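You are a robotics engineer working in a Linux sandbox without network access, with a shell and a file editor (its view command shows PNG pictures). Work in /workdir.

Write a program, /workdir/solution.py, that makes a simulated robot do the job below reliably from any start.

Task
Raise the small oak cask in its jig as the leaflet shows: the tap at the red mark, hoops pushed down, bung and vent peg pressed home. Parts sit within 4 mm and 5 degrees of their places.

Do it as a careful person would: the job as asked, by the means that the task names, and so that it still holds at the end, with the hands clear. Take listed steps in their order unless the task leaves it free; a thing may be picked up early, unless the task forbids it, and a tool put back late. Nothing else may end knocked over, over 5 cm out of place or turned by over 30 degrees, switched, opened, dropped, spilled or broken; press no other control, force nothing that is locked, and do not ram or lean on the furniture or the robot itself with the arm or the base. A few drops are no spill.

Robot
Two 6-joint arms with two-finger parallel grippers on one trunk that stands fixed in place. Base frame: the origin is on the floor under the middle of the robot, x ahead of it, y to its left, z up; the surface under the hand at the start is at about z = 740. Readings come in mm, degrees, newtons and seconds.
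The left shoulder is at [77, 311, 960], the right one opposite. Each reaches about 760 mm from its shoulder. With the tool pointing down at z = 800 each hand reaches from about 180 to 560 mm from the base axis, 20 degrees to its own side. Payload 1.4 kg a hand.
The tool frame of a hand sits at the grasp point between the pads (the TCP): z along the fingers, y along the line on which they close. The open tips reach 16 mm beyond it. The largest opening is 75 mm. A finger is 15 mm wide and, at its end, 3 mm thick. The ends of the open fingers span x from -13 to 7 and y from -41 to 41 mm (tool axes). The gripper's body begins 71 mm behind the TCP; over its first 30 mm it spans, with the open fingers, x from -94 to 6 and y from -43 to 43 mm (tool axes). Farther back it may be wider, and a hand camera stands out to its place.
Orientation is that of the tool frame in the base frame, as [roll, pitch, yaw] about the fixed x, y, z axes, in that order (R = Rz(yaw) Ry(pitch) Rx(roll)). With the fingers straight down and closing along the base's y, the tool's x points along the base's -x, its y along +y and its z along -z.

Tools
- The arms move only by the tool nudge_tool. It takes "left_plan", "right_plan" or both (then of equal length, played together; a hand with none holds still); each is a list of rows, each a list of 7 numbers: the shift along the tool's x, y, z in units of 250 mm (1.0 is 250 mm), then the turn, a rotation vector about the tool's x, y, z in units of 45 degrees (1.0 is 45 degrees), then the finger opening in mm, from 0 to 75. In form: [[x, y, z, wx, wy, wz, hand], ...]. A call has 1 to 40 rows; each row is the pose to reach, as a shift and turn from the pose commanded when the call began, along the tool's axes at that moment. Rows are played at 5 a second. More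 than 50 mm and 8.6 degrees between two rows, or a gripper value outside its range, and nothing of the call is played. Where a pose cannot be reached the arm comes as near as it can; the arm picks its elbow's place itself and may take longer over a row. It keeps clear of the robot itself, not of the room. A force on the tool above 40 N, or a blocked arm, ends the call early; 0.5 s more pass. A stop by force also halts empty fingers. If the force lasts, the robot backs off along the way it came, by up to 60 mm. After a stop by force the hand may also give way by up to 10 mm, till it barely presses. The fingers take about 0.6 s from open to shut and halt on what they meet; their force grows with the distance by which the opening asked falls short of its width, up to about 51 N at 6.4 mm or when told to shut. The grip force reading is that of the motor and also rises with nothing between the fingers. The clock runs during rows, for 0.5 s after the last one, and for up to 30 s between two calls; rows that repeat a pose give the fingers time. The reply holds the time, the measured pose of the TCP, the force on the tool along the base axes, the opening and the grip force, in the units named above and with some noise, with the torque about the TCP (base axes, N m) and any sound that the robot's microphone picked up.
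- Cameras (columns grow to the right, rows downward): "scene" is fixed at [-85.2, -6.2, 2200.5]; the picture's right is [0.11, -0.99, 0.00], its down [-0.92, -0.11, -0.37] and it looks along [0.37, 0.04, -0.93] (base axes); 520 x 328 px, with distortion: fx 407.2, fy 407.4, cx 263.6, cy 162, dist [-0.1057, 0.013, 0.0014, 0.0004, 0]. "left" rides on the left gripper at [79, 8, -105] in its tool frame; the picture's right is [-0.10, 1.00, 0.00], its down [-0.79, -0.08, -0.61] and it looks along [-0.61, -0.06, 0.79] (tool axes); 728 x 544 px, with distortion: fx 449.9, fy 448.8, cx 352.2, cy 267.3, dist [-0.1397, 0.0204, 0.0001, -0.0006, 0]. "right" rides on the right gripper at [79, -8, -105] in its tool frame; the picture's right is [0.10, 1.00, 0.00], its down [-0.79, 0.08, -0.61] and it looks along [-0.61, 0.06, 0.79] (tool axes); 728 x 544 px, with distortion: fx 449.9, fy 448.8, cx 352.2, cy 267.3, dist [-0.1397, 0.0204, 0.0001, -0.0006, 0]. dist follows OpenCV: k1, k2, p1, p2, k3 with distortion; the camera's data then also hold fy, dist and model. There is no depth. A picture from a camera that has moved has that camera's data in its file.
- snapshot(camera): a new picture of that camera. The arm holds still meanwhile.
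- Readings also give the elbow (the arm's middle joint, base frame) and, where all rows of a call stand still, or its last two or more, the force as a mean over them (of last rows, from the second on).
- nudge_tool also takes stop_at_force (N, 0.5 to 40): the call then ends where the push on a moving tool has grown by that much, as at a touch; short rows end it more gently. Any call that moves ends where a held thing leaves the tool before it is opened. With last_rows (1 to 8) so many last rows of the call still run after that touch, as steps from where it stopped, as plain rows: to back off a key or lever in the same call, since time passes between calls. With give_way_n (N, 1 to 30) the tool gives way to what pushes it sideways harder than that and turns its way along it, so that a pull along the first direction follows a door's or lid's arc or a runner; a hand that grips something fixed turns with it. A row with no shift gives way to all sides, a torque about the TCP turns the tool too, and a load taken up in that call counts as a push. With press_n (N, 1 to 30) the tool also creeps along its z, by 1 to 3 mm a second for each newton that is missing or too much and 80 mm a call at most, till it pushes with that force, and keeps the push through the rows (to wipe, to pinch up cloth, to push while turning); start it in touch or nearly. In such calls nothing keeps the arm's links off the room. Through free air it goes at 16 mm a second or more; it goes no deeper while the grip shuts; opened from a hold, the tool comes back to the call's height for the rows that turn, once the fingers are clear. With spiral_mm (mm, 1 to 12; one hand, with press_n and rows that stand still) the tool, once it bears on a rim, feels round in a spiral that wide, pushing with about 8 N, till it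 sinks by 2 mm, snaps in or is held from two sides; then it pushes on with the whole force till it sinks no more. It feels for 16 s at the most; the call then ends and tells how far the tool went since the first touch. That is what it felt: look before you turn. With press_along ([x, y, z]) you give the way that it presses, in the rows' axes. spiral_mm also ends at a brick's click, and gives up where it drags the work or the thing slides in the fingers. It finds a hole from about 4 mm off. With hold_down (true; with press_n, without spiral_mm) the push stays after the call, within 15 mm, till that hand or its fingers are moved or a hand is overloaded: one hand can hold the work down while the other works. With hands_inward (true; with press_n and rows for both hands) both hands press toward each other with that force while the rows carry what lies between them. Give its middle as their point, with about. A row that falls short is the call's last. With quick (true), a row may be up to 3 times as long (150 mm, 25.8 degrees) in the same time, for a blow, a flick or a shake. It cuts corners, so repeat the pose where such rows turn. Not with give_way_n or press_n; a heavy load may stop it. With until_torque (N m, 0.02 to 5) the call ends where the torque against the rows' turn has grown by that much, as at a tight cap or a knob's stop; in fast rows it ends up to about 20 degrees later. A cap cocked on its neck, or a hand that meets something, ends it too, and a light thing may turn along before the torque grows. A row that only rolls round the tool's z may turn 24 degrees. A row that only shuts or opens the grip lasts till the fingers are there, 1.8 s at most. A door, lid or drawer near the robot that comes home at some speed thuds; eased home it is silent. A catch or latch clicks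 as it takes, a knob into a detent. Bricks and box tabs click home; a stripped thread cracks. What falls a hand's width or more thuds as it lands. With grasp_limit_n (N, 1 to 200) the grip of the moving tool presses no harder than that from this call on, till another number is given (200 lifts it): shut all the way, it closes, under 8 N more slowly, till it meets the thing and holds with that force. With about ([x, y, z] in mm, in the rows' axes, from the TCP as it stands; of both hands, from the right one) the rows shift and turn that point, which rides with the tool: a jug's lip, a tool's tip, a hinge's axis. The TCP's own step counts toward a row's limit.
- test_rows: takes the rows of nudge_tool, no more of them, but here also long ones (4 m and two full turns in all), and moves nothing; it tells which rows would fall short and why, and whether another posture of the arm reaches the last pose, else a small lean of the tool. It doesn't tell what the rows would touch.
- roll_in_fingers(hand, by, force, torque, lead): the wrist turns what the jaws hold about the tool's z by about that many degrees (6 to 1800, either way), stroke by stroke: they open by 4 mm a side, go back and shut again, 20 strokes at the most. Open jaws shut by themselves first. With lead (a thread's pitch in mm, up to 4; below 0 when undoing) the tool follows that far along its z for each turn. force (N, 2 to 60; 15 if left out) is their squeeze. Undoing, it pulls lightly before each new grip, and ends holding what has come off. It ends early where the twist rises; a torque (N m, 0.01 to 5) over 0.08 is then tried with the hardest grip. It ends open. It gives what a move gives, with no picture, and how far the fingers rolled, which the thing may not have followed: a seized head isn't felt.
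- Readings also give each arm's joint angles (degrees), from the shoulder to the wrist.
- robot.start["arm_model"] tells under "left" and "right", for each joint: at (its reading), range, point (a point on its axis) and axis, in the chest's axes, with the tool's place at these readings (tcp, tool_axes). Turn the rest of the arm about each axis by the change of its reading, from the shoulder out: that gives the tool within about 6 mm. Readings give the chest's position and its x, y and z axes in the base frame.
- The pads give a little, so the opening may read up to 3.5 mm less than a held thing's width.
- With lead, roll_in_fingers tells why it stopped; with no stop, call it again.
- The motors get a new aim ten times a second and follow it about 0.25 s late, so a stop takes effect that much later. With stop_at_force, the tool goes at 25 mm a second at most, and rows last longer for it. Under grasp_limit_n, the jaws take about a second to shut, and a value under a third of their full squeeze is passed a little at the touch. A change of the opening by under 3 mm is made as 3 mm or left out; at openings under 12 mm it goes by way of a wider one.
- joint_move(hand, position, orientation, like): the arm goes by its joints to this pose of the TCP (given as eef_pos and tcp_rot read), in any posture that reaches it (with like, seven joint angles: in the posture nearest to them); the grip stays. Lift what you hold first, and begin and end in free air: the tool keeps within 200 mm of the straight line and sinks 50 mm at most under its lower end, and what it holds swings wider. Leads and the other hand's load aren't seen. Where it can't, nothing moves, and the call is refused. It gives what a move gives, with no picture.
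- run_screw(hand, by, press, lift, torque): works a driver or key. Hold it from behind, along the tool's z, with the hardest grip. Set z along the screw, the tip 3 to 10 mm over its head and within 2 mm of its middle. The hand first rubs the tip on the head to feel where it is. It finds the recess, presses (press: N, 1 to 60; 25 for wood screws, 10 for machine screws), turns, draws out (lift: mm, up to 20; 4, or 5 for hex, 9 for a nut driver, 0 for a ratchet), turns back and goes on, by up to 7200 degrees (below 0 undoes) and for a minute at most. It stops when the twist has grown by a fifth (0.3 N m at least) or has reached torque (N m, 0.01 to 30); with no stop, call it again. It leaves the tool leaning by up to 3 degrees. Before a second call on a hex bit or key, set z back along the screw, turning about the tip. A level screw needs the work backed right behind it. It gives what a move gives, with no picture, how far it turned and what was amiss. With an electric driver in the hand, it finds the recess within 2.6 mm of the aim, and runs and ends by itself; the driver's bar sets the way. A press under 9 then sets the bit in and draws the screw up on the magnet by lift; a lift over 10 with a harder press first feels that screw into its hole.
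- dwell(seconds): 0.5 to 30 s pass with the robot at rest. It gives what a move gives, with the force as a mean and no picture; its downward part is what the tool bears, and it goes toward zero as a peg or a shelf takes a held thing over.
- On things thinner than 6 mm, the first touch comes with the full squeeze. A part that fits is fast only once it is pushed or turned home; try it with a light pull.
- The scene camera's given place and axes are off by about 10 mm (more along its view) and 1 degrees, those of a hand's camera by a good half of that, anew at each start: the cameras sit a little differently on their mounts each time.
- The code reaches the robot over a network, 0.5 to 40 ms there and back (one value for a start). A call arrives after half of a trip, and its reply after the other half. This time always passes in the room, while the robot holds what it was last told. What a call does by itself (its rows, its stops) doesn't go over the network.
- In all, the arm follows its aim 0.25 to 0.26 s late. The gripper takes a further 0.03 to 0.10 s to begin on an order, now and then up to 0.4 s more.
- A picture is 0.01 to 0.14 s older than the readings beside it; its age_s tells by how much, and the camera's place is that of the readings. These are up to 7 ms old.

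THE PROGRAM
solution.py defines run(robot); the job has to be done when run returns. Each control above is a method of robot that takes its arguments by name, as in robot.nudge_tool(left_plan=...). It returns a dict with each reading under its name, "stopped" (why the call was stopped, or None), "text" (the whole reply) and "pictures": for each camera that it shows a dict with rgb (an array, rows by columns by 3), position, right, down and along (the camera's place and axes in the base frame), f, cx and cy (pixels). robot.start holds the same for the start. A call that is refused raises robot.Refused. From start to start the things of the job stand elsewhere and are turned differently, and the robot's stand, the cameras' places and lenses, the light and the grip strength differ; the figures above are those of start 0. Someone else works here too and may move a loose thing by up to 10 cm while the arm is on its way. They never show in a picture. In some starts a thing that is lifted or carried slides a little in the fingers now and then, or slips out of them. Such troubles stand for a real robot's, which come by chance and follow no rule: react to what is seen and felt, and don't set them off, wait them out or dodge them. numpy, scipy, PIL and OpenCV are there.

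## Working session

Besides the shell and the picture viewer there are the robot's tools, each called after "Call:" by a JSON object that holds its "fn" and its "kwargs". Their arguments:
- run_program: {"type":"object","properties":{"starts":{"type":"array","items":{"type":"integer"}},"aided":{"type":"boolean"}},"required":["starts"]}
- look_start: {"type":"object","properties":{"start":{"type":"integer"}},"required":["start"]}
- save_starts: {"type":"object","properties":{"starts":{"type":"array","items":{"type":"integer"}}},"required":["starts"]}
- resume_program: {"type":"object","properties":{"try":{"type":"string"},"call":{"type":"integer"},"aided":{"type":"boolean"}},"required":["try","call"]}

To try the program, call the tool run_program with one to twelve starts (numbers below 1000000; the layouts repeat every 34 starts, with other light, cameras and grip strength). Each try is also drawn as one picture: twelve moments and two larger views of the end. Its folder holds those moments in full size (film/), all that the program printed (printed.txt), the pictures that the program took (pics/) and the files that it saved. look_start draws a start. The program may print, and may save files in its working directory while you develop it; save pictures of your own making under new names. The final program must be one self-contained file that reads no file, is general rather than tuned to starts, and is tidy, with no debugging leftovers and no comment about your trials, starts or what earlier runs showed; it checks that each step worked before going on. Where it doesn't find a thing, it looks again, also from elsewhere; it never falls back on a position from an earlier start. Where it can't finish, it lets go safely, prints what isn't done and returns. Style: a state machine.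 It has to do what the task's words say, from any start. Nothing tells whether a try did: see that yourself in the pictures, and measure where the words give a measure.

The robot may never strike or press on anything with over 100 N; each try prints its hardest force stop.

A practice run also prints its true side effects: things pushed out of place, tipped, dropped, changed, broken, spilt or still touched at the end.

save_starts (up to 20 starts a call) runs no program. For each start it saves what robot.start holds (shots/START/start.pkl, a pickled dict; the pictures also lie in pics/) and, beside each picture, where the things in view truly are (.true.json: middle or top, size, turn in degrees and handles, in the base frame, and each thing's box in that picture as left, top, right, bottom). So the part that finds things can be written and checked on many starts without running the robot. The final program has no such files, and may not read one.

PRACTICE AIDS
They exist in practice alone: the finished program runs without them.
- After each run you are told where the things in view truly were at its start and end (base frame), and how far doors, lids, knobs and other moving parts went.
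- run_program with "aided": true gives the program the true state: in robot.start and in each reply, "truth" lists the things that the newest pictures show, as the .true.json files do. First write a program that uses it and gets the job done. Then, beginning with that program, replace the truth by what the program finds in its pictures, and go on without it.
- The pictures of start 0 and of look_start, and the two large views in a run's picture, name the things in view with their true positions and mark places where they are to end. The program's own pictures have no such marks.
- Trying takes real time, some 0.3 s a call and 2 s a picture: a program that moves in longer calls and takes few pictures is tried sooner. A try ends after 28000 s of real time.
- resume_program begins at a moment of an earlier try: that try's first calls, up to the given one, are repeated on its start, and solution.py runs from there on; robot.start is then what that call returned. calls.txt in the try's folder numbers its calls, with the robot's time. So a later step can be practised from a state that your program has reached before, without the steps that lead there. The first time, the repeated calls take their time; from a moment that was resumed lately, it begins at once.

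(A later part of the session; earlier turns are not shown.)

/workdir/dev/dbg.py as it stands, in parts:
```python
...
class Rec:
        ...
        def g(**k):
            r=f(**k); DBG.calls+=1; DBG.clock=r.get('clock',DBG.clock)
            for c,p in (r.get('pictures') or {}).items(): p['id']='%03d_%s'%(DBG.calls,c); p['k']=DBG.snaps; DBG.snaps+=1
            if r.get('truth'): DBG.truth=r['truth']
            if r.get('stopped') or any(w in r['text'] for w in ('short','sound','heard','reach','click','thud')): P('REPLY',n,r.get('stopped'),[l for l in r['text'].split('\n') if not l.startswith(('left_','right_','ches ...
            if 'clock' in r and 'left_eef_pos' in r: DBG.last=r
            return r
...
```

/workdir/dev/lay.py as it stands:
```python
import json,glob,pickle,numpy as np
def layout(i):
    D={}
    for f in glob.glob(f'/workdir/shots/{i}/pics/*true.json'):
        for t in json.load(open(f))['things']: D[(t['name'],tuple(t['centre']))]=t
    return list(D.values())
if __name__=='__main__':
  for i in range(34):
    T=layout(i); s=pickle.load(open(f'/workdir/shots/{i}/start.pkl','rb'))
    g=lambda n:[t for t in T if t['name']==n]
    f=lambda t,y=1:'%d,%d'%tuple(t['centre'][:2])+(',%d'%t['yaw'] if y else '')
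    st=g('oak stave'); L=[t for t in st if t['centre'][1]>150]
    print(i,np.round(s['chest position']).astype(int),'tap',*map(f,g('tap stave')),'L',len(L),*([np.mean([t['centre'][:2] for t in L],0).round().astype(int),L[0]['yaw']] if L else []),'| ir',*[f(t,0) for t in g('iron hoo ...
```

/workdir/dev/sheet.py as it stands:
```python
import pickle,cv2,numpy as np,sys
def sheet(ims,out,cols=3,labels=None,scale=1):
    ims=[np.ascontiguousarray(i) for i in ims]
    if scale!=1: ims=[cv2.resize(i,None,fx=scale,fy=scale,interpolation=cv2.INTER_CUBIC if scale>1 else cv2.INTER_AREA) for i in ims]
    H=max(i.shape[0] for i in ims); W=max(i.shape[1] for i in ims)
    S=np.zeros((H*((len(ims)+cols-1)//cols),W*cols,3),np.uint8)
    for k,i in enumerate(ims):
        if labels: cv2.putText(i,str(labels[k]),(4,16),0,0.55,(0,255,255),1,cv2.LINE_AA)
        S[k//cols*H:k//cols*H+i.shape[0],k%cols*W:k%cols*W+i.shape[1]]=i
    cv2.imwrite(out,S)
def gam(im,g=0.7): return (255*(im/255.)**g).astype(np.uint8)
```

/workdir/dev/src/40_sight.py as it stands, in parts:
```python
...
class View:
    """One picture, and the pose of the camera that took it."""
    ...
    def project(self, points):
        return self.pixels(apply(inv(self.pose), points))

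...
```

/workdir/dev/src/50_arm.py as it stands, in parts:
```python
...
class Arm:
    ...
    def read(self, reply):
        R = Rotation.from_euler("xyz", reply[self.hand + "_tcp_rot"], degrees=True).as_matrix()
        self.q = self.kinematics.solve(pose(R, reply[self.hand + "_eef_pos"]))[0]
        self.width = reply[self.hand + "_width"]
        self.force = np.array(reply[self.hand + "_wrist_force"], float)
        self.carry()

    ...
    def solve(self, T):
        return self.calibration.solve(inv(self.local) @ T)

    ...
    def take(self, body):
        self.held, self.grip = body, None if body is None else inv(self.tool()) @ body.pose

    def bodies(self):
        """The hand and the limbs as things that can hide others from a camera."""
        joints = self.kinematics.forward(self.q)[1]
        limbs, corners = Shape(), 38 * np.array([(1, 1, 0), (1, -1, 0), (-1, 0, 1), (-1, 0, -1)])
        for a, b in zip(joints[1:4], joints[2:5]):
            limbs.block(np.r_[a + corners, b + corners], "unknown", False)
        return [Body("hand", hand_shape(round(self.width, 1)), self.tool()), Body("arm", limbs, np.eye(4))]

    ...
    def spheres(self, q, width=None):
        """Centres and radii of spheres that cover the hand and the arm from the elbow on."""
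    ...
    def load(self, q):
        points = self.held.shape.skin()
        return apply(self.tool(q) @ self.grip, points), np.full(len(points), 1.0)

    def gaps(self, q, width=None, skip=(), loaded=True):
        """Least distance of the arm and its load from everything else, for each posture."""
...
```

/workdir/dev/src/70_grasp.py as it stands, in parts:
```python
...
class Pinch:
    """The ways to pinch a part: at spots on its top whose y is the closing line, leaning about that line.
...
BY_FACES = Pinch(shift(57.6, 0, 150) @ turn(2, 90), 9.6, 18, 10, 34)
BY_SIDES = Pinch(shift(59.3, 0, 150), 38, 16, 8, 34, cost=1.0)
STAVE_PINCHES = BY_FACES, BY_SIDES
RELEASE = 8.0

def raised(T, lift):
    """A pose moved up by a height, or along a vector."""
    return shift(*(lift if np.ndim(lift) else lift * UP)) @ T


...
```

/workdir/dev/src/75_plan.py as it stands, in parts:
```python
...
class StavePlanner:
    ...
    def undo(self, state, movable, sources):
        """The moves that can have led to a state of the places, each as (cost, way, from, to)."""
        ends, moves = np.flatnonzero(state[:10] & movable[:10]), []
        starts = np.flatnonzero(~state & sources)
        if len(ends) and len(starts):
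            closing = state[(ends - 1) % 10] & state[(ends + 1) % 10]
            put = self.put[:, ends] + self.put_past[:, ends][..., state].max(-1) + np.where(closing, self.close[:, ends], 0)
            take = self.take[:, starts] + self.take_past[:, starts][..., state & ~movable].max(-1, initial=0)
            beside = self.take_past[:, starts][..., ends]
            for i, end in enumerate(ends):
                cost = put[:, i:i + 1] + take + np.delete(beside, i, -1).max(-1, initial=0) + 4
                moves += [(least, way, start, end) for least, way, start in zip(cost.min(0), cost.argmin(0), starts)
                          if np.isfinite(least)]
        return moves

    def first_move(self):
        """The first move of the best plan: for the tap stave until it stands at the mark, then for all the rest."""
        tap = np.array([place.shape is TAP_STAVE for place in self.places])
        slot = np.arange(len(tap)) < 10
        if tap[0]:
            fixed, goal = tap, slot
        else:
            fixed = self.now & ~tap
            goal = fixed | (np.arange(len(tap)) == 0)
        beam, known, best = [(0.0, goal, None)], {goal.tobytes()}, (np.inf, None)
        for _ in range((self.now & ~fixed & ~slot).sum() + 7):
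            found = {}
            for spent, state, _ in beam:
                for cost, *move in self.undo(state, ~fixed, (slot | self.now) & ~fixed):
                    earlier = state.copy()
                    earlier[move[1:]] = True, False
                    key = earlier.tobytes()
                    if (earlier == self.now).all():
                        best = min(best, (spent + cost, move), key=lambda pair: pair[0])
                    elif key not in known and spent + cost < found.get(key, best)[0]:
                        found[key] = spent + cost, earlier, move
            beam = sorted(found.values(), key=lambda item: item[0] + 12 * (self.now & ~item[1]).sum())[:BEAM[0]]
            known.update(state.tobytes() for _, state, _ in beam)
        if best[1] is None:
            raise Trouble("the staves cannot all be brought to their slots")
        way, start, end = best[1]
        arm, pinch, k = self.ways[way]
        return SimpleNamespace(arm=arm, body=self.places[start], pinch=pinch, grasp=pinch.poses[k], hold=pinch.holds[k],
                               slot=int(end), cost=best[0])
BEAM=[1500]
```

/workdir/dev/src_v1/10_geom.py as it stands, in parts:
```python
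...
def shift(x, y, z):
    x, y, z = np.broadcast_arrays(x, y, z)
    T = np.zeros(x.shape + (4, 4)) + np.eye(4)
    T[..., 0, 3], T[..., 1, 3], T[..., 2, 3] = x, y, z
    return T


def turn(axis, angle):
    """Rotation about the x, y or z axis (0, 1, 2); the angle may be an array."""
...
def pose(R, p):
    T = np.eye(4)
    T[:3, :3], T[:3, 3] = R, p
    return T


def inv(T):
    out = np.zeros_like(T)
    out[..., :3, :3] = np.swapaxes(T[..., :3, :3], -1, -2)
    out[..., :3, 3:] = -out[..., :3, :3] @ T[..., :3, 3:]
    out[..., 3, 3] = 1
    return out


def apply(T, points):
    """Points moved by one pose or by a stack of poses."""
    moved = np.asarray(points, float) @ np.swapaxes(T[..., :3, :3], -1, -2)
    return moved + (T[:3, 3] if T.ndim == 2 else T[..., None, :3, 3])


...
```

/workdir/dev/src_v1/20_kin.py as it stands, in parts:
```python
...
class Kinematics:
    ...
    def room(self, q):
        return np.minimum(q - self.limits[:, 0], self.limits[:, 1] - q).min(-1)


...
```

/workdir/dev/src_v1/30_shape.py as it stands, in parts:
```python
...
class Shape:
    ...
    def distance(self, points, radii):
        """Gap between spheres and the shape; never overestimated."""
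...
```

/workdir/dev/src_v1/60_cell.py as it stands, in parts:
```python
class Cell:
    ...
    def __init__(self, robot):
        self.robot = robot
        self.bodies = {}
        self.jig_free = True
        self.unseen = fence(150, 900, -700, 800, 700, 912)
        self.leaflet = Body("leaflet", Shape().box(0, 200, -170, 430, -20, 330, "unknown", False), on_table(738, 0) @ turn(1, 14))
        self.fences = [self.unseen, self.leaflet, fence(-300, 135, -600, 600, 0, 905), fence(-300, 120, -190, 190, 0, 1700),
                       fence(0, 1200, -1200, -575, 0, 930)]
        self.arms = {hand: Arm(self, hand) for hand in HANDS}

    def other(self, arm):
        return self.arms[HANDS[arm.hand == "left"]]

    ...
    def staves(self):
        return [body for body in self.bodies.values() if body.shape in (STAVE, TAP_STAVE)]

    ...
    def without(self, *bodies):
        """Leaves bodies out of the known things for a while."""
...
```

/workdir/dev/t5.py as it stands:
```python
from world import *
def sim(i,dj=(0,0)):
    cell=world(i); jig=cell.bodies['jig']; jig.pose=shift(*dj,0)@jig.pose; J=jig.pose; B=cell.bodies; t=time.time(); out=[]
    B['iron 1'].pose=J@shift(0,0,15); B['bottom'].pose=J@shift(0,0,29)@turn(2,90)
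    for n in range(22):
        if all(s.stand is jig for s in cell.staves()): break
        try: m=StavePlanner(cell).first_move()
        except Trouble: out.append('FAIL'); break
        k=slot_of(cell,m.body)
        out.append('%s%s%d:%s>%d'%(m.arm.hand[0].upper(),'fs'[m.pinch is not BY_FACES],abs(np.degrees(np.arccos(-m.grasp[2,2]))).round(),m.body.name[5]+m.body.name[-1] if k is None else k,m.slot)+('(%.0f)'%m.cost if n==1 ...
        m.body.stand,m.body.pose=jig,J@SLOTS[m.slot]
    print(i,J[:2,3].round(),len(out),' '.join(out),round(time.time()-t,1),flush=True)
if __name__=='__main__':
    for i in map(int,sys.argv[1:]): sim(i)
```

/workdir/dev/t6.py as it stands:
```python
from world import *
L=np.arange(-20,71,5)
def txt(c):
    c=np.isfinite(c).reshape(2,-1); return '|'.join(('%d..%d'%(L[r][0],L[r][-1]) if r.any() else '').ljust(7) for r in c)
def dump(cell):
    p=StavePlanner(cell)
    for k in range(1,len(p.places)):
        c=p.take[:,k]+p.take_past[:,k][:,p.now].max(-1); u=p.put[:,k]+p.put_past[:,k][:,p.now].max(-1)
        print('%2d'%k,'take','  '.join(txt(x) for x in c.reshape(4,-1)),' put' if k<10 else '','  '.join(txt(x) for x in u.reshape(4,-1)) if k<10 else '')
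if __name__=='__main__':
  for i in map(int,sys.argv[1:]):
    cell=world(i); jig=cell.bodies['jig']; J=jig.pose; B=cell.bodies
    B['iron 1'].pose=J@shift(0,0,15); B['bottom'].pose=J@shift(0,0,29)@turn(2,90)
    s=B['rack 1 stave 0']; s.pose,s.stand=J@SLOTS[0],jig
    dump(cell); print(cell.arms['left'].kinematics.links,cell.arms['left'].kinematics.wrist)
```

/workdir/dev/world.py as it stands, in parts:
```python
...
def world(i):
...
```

```bash
cd /workdir/dev; python - <<'EOF'
s=open('src/75_plan.py').read()
s=s.replace('''            take = self.take[:, starts] + self.take_past[:, starts][..., state & ~movable].max(-1, initial=0)
            beside = self.take_past[:, starts][..., ends]
            for i, end in enumerate(ends):
                cost = put[:, i:i + 1] + take + np.delete(beside, i, -1).max(-1, initial=0) + 4
''','''            beside = self.take_past[:, starts] * 1.0
            beside[..., ~state] = 0
            for i, end in enumerate(ends):
                cost = put[:, i:i + 1] + self.take[:, starts] + np.delete(beside, end, -1).max(-1) + 4
''')
s=s.replace("beside = self.take_past[:, starts] * 1.0\n            beside[..., ~state] = 0\n","beside = np.where(state, self.take_past[:, starts], 0)\n")
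s=s.replace("BEAM=[1500]","BEAM=[120]")
open('src/75_plan.py','w').write(s)
s=open('t6.py').read()
s=s.replace("if k<10 else '')\nif","if k<10 else '  alone '+'  '.join(txt(x) for x in p.take[:,k].reshape(4,-1)))\nif")
open('t6.py','w').write(s)
EOF
python t6.py 13 | tail -11;  (python t5.py 0 1 2 3 4 5 6 7 9 10 11 12 14 15 16 17 > /tmp/a.txt &  python t5.py 18 19 20 21 22 23 24 25 26 27 28 29 30 31 32 33 > /tmp/b.txt; wait); cat /tmp/a.txt /tmp/b.txt | awk '{print $1,$2,$3,$4,$5,$6,$7,$8,$9,$10,$NF}'
```

```text
 9 take -15..25|-20..45         |                |                |         put -10..25|-20..45         |                |                |       
10 take        |                |         -20..10|20..40          |           alone        |                |         -20..10|20..70          |-5..5  
11 take        |                |         -20..25|5..40           |35..60     alone        |                |         -20..25|5..60           |-5..60 
12 take        |                |         -20..40|-15..50         |35..70     alone        |                |         -20..45|-15..50         |-5..70 
13 take        |                |         -20..40|-20..40         |35..70     alone        |                |         -20..55|-20..40         |-5..70 
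14 take -20..35|-20..40         |-10..50         |                |           alone -20..35|-20..55         |-10..50         |                |       
15 take -20..45|-20..40         |-10..65         |                |           alone -20..45|-20..45         |-10..65         |                |       
16 take -20..40|-20..30         |-10..65         |                |           alone -20..55|-20..30         |-10..65         |                |       
17 take -20..40|-20..20         |-10..70         |                |           alone -20..70|-20..20         |-10..70         |                |       
18 take -20..40|-20..5          |-10..70         |                |           alone -20..70|-20..5          |-10..70         |                |       
[264.   252.2   74.06] [ -43.96    0.   -166.3 ]
0 [506. 95.] 10 Rf40:10>0 Rs35:12>2(73) Rf35:11>9 Rf35:13>3 Lf15:23>8 Lf15:24>1 7.3
1 [484. 92.] 10 Rf30:10>0 Rf30:11>9(67) Lf25:21>6 Rf65:13>5 Rf40:12>4 Lf15:23>1 8.1
2 [534. 90.] 11 Lf35:10>0 Lf50:12>3(81) Ls40:3>5 Rf40:13>9 Lf40:11>1 Lf20:22>8 9.2
3 [485. 85.] 10 Rf30:10>0 Lf10:24>1(64) Rf30:11>2 Lf25:21>6 Rf65:13>5 Rf40:12>4 7.5
4 [527. 135.] 12 Lf40:10>0 Lf45:11>3(86) Ls35:3>5 Lf55:12>3 Rf50:3>4 Lf60:13>3 10.0
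5 [479. 65.] 11 Rf25:10>0 Rs35:13>2(80) Ls35:2>4 Lf40:11>3 Rf25:14>2 Lf50:12>1 8.7
6 [540. 88.] 12 Rf40:10>0 Lf55:11>3(91) Ls40:3>5 Rf40:13>9 Rs40:14>2 Rf50:2>4 9.6
7 [460. 95.] 12 Lf20:10>0 Rs35:13>2(88) Lf15:2>9 Rs35:12>2 Ls25:2>4 Rs25:14>2 11.3
9 [508. 82.] 13 Rf35:10>0 Rf35:14>3(97) Ls35:3>5 Rs35:12>2 Rf40:2>4 Rs35:13>2 11.1
10 [473. 126.] 12 Rs35:10>2 Lf15:2>0(5) Rf35:12>3 Lf20:3>9 Rs30:11>2 Lf20:24>1 11.0
11 [484. 68.] 10 Rf25:10>0 Lf45:11>1(62) Rf25:12>2 Rf30:13>3 Rf40:14>4 Lf5:23>9 7.6
12 [485. 85.] 11 Rf30:10>0 Rs35:11>2(70) Lf20:2>1 Rf30:13>2 Rf30:12>3 Rf40:14>4 8.9
14 [523. 59.] 11 Rf35:10>0 Rf35:12>3(76) Ls40:3>5 Rf35:11>9 Rf45:14>4 Rf35:13>3 8.8
15 [544. 56.] 12 Lf45:10>0 Lf30:11>2(89) Rf45:2>4 Ls40:4>5 Rf35:12>9 Rf45:14>4 10.3
16 [488. 124.] 12 Lf20:10>0 Rs35:12>2(87) Ls30:2>4 Rf35:14>3 Lf5:23>9 Lf45:9>5 10.9
17 [536. 158.] 13 Lf20:10>0 Lf35:23>6(93) Lf35:11>3 Ls35:6>5 Rf55:3>4 Lf65:13>3 11.4
18 [546. 65.] 13 Lf50:10>0 Rs45:12>2(98) Rf50:2>4 Ls40:4>5 Rf40:13>9 Rs40:11>2 10.7
19 [484. 98.] 11 Rf30:10>0 Rs35:11>2(71) Lf20:2>1 Rf35:13>2 Rf30:12>3 Rf40:14>4 9.1
20 [533. 66.] 12 Rf40:10>0 Lf35:22>6(99) Ls45:6>4 Ls40:4>5 Rs35:12>2 Lf20:24>1 9.7
21 [550. 167.] 12 Lf15:10>0 Lf45:11>3(87) Ls40:3>5 Lf50:12>3 Rf60:3>4 Lf65:14>3 9.3
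22 [473. 74.] 11 Lf20:10>0 Rs35:13>2(83) Ls35:2>4 Lf20:11>9 Rs25:14>2 Lf50:12>1 9.4
23 [536. 92.] 11 Lf20:10>0 Rf40:12>3(76) Ls40:3>5 Lf20:24>1 Lf30:11>2 Lf15:22>9 8.5
24 [463. 96.] 11 Rf25:10>0 Rf30:12>3(72) Lf20:3>9 Rs25:11>2 Rf30:13>3 Rf35:14>4 9.5
25 [512. 72.] 11 Rf35:10>0 Rf35:12>3(74) Ls35:3>5 Lf25:11>1 Rf45:14>4 Lf35:21>6 8.8
26 [478. 106.] 11 Rf30:10>0 Rf30:11>3(67) Lf25:3>1 Rf35:13>2 Rf30:12>3 Rf40:14>4 9.8
27 [544. 125.] 11 Lf30:10>0 Lf50:12>3(81) Ls40:3>5 Lf40:11>1 Rf55:14>4 Lf60:13>3 8.7
28 [503. 119.] 11 Lf20:10>0 Rs35:13>2(86) Ls35:2>4 Rs35:14>2 Lf45:11>3 Lf50:12>1 10.0
29 [500. 86.] 11 Rf35:10>0 Rs35:11>2(73) Lf25:2>1 Rf35:13>2 Rf35:12>3 Rf45:14>4 9.7
30 [509. 133.] 15 Rf40:10>0 Rf40:14>9(104) Lf30:9>6 Ls35:6>4 Rf40:12>9 Lf20:9>7 14.2
31 [503. 88.] 12 Lf35:10>0 Lf35:24>3(86) Ls35:3>5 Lf40:11>3 Rf45:3>4 Rf35:14>3 10.3
32 [479. 83.] 12 Rf30:10>0 Rs35:13>2(89) Ls35:2>4 Rs35:12>2 Lf20:2>9 Lf10:23>8 10.9
33 [497. 113.] 12 Lf45:10>0 Rf35:13>9(88) Rs35:14>2 Ls35:2>4 Lf55:9>5 Lf25:21>6 10.5
```

```bash
cd /workdir/dev; cat > t7.py <<'EOF'
from world import *
cell=world(13); arm=cell.arms['right']; s=cell.bodies['rack 1 stave 1']; print(s.pose[:3,3],apply(s.pose,FOOT))
L=np.arange(-20,71,5)
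for pin,fl in ((BY_SIDES,1),(BY_FACES,0)):
  T=(s.pose@pin.poses).reshape(2,-1,4,4)[fl]; q,room=arm.solve(T); q2,r2=arm.solve(raised(T,34))
  for l,a,r,b in zip(L[::2],q[::2],room[::2],r2[::2]):
    with cell.without(*cell.staves()): g=arm.gaps(a[None],pin.opening,[cell.other(arm)])
    print(l,a.round(),r.round(),b.round(),g.round())
EOF
python t7.py
```

```text
[401.34 -34.08 746.  ] [347.93 -55.66 746.  ]
-20 [ 36.  59.  28. 113.  -5.  14.] -11.0 -21.0 [32.]
-10 [37. 46. 49. 95. -3. 15.] 6.0 -1.0 [14.]
0 [38. 35. 65. 81. -0. 16.] 21.0 14.0 [3.]
10 [40. 25. 78. 67.  3. 17.] 35.0 27.0 [0.]
20 [41. 16. 91. 54.  6. 18.] 48.0 41.0 [0.]
30 [ 43.   9. 103.  40.  10.  18.] 58.0 54.0 [-2.]
40 [ 45.   2. 114.  25.  15.  18.] 47.0 52.0 [-8.]
50 [ 47.  -2. 125.   9.  19.  17.] 36.0 41.0 [-16.]
60 [ 50.  -4. 135.  -9.  24.  15.] 26.0 30.0 [-21.]
70 [ 52.   0. 145. -32.  28.  11.] 17.0 20.0 [-26.]
-20 [ 25.  23.  89.  67. -20.  93.] 25.0 25.0 [29.]
-10 [ 29.  22.  86.  70. -10.  97.] 21.0 21.0 [21.]
0 [ 34.  23.  83.  74.  -0. 102.] 16.0 16.0 [12.]
10 [ 38.  25.  78.  79.  10. 106.] 12.0 12.0 [3.]
20 [ 43.  29.  73.  86.  19. 112.] 6.0 6.0 [-6.]
30 [ 47.  34.  67.  93.  27. 118.] -0.0 -0.0 [-15.]
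40 [ 51.  40.  60. 102.  34. 126.] -8.0 -8.0 [-22.]
50 [ 54.  48.  52. 113.  40. 134.] -16.0 -18.0 [-19.]
60 [ 57.  57.  42. 126.  45. 145.] -27.0 -31.0 [-15.]
70 [ 59.  68.  30. 142.  48. 156.] -40.0 -46.0 [-13.]
```

```bash
cd /workdir/dev; cat >> t7.py <<'EOF'
T=(s.pose@BY_SIDES.poses).reshape(2,-1,4,4)[1]; q,room=arm.solve(T)
for k in (4,10,14):
    p,r=arm.spheres(q[k],54)
    for b in [*cell.bodies.values(),*cell.fences]:
        d=b.shape.distance(apply(inv(b.pose),p),r)
        if d.min()<8: print(k,b.name,d.min(),d.argmin(),len(d),p[d.argmin()],r[d.argmin()],b.shape.middle)
print(cell.bodies['jig'].pose[:3,3])
EOF
python t7.py | tail -12
```

```text
4 rack 1 stave 1 6.081338508604988 1 129 [352.79 -84.22 880.8 ] 1.3 [61.45  0.   75.  ]
4 rack 1 stave 2 1.1725065291283907 27 129 [359.89 -82.84 898.8 ] 2.6869832402234635 [61.45  0.   75.  ]
4 fence 2.8275247800208803 127 129 [ 153.95 -225.09 1104.59] 46.0 [-90.   0. 850.]
10 rack 1 stave 0 1.404279632795463 16 129 [333.41 -30.13 893.15] 2.112122905027933 [74.9  0.  75. ]
10 rack 1 stave 1 6.299118520777183 14 129 [329.83 -31.57 890.93] 2.112122905027933 [61.45  0.   75.  ]
10 rack 1 stave 2 1.4042675790205816 17 129 [355.22 -84.11 893.15] 2.112122905027933 [61.45  0.   75.  ]
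10 fence -2.3480191140955 121 129 [ 132.55 -231.81 1205.38] 46.0 [-90.   0. 850.]
14 rack 1 stave 0 1.7981113506434223 20 129 [334.92 -29.52 898.9 ] 2.112122905027933 [74.9  0.  75. ]
14 rack 1 stave 1 5.925610669010086 6 129 [331.08 -31.77 884.31] 1.4605555555555556 [61.45  0.   75.  ]
14 rack 1 stave 2 1.7981006581919114 21 129 [356.73 -83.5  898.9 ] 2.112122905027933 [61.45  0.   75.  ]
14 fence -15.613529222069236 123 129 [ 138.   -214.48 1154.89] 46.0 [-90.   0. 850.]
[480.5  84.5 740. ]
```

```bash
cd /workdir/dev; python - <<'EOF'
from core import *
import json
ims=[]
for i in (0,13):
    st=pickle.load(open(f'/workdir/shots/{i}/start.pkl','rb')); p=st['pictures']['scene']
    v=View(p,pose(np.c_[p['right'],p['down'],p['along']],p['position'])); im=cv2.resize(gam(p['rgb'][:,:,::-1],0.55),None,fx=2,fy=2,interpolation=cv2.INTER_CUBIC); im=np.ascontiguousarray(im)
    for z,c in ((905,(0,255,0)),(1200,(0,0,255))):
        P=v.project(np.array([[120,-190,z],[120,190,z],[-100,190,z],[-100,-190,z]],float))*2
        cv2.polylines(im,[P.astype(np.int32)],True,c,1)
    ims.append(im)
cv2.imwrite('/workdir/pics/a.png',np.vstack(ims)[::1])
EOF
```

```text
(no output)
```

View /workdir/pics/a.png

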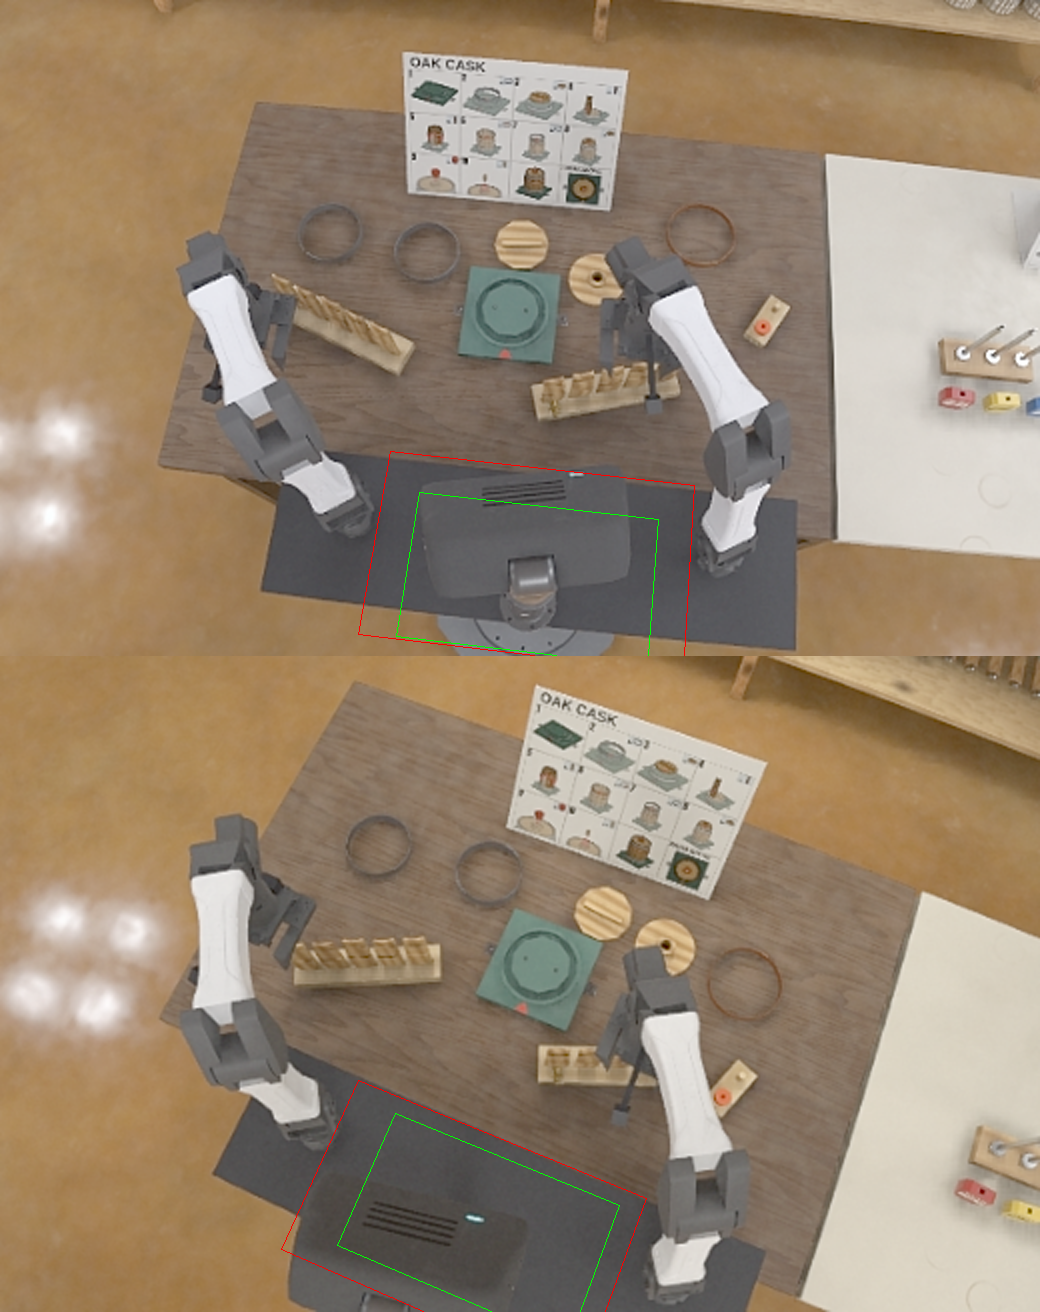

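```bash
cd /workdir/dev; sed -i 's/fence(-300, 120, -190, 190, 0, 1700)/fence(-300, 70, -135, 135, 0, 1700)/' src/60_cell.py; sed -i 's/\[:BEAM\[0\]\]/[:150]/; /^BEAM=/d' src/75_plan.py; (python t5.py 13 30 7 32 9 > /tmp/a.txt &  python - > /tmp/b.txt <<'EOF'
from t5 import *
for d in (-10,-20,-30): sim(8,(d,0))
EOF
wait); cat /tmp/a.txt /tmp/b.txt
```

```text
13 [480.  84.] 10 Lf10:10>0 Lf25:12>1(58) Lf25:11>2 Rf30:13>3 Rf40:14>4 Lf5:24>9 Lf20:23>5 Lf25:21>6 Lf10:22>8 Lf25:20>7 9.1
30 [509. 133.] 13 Rf40:10>0 Rf45:13>9(92) Lf30:23>3 Ls35:3>5 Rs40:14>2 Rf55:2>4 Lf30:9>6 Lf15:21>1 Lf20:20>7 Lf30:22>3 Lf25:24>2 Rf55:12>8 Rf45:11>9 12.2
7 [460.  95.] 11 Rf30:10>0 Rf35:12>9(67) Rf15:13>2 Rf40:2>4 Lf45:11>3 Rf15:14>2 Lf15:24>1 Lf10:22>8 Lf15:21>5 Lf15:23>7 Lf25:20>6 11.2
32 [479.  83.] 11 Lf20:10>0 Rf30:14>3(68) Rf40:3>4 Lf40:12>3 Lf15:24>1 Lf30:11>2 Rf35:13>9 Lf10:23>8 Lf20:22>5 Lf25:20>6 Lf25:21>7 10.8
9 [508.  82.] 11 Rf35:10>0 Rf35:14>3(78) Rf45:3>4 Lf70:11>3 Lf20:23>1 Lf30:24>2 Lf60:21>5 Lf30:22>6 Lf25:20>7 Rf50:13>8 Rf40:12>9 9.5
8 [583.  77.] 2 Lf40:10>0 FAIL 2.2
8 [573.  77.] 2 Lf35:10>0 FAIL 2.1
8 [563.  77.] 2 Lf35:10>0 FAIL 2.2
```

```bash
cd /workdir/dev; python - <<'EOF'
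from t6 import *
cell=world(8); jig=cell.bodies['jig']; jig.pose=shift(-15,0,0)@jig.pose; J=jig.pose; B=cell.bodies
B['iron 1'].pose=J@shift(0,0,15); B['bottom'].pose=J@shift(0,0,29)@turn(2,90)
s=B['rack 1 stave 0']; s.pose,s.stand=J@SLOTS[0],jig
dump(cell)
arm=cell.arms['left']
for pin,fl in ((BY_SIDES,0),(BY_FACES,1)):
  T=(J@SLOTS[5]@pin.poses).reshape(2,-1,4,4)[fl]; q,room=arm.solve(T); q2,r2=arm.solve(shift(4,0,30)@T)
  for l,a,r,b,c in list(zip(L,q,room,r2,q2))[10:]:
    print(l,a.round(),r.round(),b.round(),c[2].round(),arm.gaps(a[None],pin.opening,[cell.other(arm)]).round(),arm.gaps(c[None],pin.opening,[cell.other(arm)]).round())
EOF
```

```text
 1 take 25..60 |                |                |                |         put 25..55 |                |                |                |       
 2 take 35..60 |                |         50..60 |                |45..70   put 35..70 |                |         50..70 |                |45..70 
 3 take 50..70 |         50..70 |         45..70 |                |         put 50..70 |         50..70 |         45..70 |                |       
 4 take        |         45..60 |         55..70 |                |         put        |         45..60 |         55..70 |                |       
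 5 take        |                |                |                |         put        |                |                |                |       
 6 take        |45..70   60..60 |                |         60..60 |         put        |45..70   60..60 |                |         60..60 |       
 7 take        |30..70          |                |         70..70 |         put        |30..70          |                |         70..70 |       
 8 take        |25..60          |30..70          |55..60          |         put        |25..70          |30..70          |55..70          |       
 9 take        |45..60          |                |45..60          |         put        |45..55          |                |45..55          |       
10 take 40..70 |                |         -20..65|-20..25         |35..70     alone 40..70 |                |         -20..65|-20..25         |0..70  
11 take 50..70 |                |         -10..70|-20..20         |35..70     alone 50..70 |                |         -10..70|-20..20         |0..70  
12 take        |                |         -5..40 |-20..5          |35..70     alone 60..70 |                |         -5..70 |-20..5          |5..70  
13 take        |                |         5..40  |-20..-10         |35..70     alone        |                |         5..70  |-20..-10         |5..70  
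14 take -20..10|0..40           |35..70          |                |           alone -20..10|0..70           |5..70           |                |       
15 take -20..15|-10..40         |35..70          |                |           alone -20..15|-10..70         |5..70           |                |       
16 take -20..25|-20..40         |35..70          |                |           alone -20..25|-20..60         |0..70           |                |       
17 take -20..35|-20..45         |35..70          |                |           alone -20..35|-20..45         |0..70           |                |       
18 take -20..40|-20..30         |35..70          |60..70          |           alone -20..50|-20..30         |0..70           |60..70          |       
30 [-23.  71.   0.  81. -11. -20.] -33.0 -45.0 0.0 [18.] [41.]
35 [-23.  71.   0.  76. -13. -20.] -16.0 -27.0 0.0 [12.] [37.]
40 [-24.  60.  23.  59. -15. -19.] 11.0 -12.0 0.0 [4.] [33.]
45 [-25.  53.  40.  45. -17. -18.] 28.0 18.0 30.0 [-1.] [22.]
50 [-25.  48.  51.  33. -19. -17.] 39.0 32.0 44.0 [-3.] [9.]
55 [-26.  45.  61.  22. -21. -16.] 49.0 43.0 55.0 [-4.] [0.]
60 [-27.  43.  68.  11. -23. -14.] 56.0 52.0 64.0 [-5.] [-6.]
65 [-27.  42.  75.   1. -25. -12.] 63.0 59.0 71.0 [-7.] [-8.]
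70 [-28.  41.  80. -10. -26. -10.] 62.0 62.0 77.0 [-13.] [-11.]
30 [-17.  72.   0.  98.  29.  71.] -76.0 -88.0 0.0 [10.] [10.]
35 [-15.  72.   0.  97.  34.  71.] -70.0 -82.0 0.0 [16.] [15.]
40 [-14.  73.   0.  96.  39.  72.] -64.0 -76.0 0.0 [22.] [21.]
45 [-13.  74.   0.  94.  44.  72.] -58.0 -70.0 0.0 [27.] [27.]
50 [-11.  74.   0.  92.  49.  73.] -53.0 -64.0 0.0 [33.] [32.]
55 [-10.  75.   0.  91.  54.  73.] -48.0 -58.0 0.0 [38.] [37.]
60 [-9. 76.  0. 89. 59. 73.] -43.0 -53.0 0.0 [43.] [43.]
65 [-8. 77.  0. 86. 64. 72.] -38.0 -47.0 0.0 [48.] [49.]
70 [-7. 79.  0. 83. 69. 71.] -33.0 -42.0 0.0 [54.] [54.]
```

```bash
cd /workdir/dev; python - <<'EOF'
s=open('src/70_grasp.py').read()
s=s.replace("STAVE_PINCHES = BY_FACES, BY_SIDES\n","BY_TIP = Pinch(shift(59.3, 0, 150), 38, 10, 8, 34, cost=5.0)\nSTAVE_PINCHES = BY_FACES, BY_SIDES, BY_TIP\n")
open('src/70_grasp.py','w').write(s)
EOF
sed -i "s/'fs'\[m.pinch is not BY_FACES\]/'fst'[STAVE_PINCHES.index(m.pinch)]/" t5.py; python - <<'EOF'
from t5 import *
for d in (0,-10,-20,-30): sim(8,(d,0))
EOF
```

```text
8 [593.  77.] 2 Lf40:10>0 FAIL 2.8
8 [583.  77.] 11 Lf40:10>0 Lf30:23>8(98) Rf60:12>4 Lt45:4>5 Lf30:24>1 Lf50:21>6 Lf40:22>7 Lf50:20>9 Lf40:11>2 Rf60:13>4 Rf50:14>3 12.4
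8 [573.  77.] 11 Lf35:10>0 Lf40:11>1(88) Rf55:12>4 Lt45:4>5 Rf55:13>4 Rf45:14>3 Lf35:24>2 Lf40:22>9 Lf30:23>8 Lf45:21>6 Lf35:20>7 12.6
8 [563.  77.] 11 Lf35:10>0 Lf40:11>1(86) Rf55:12>4 Lt45:4>5 Rf55:13>4 Lf30:22>9 Rf45:14>3 Lf35:24>2 Lf25:23>8 Lf45:21>6 Lf35:20>7 12.8
```

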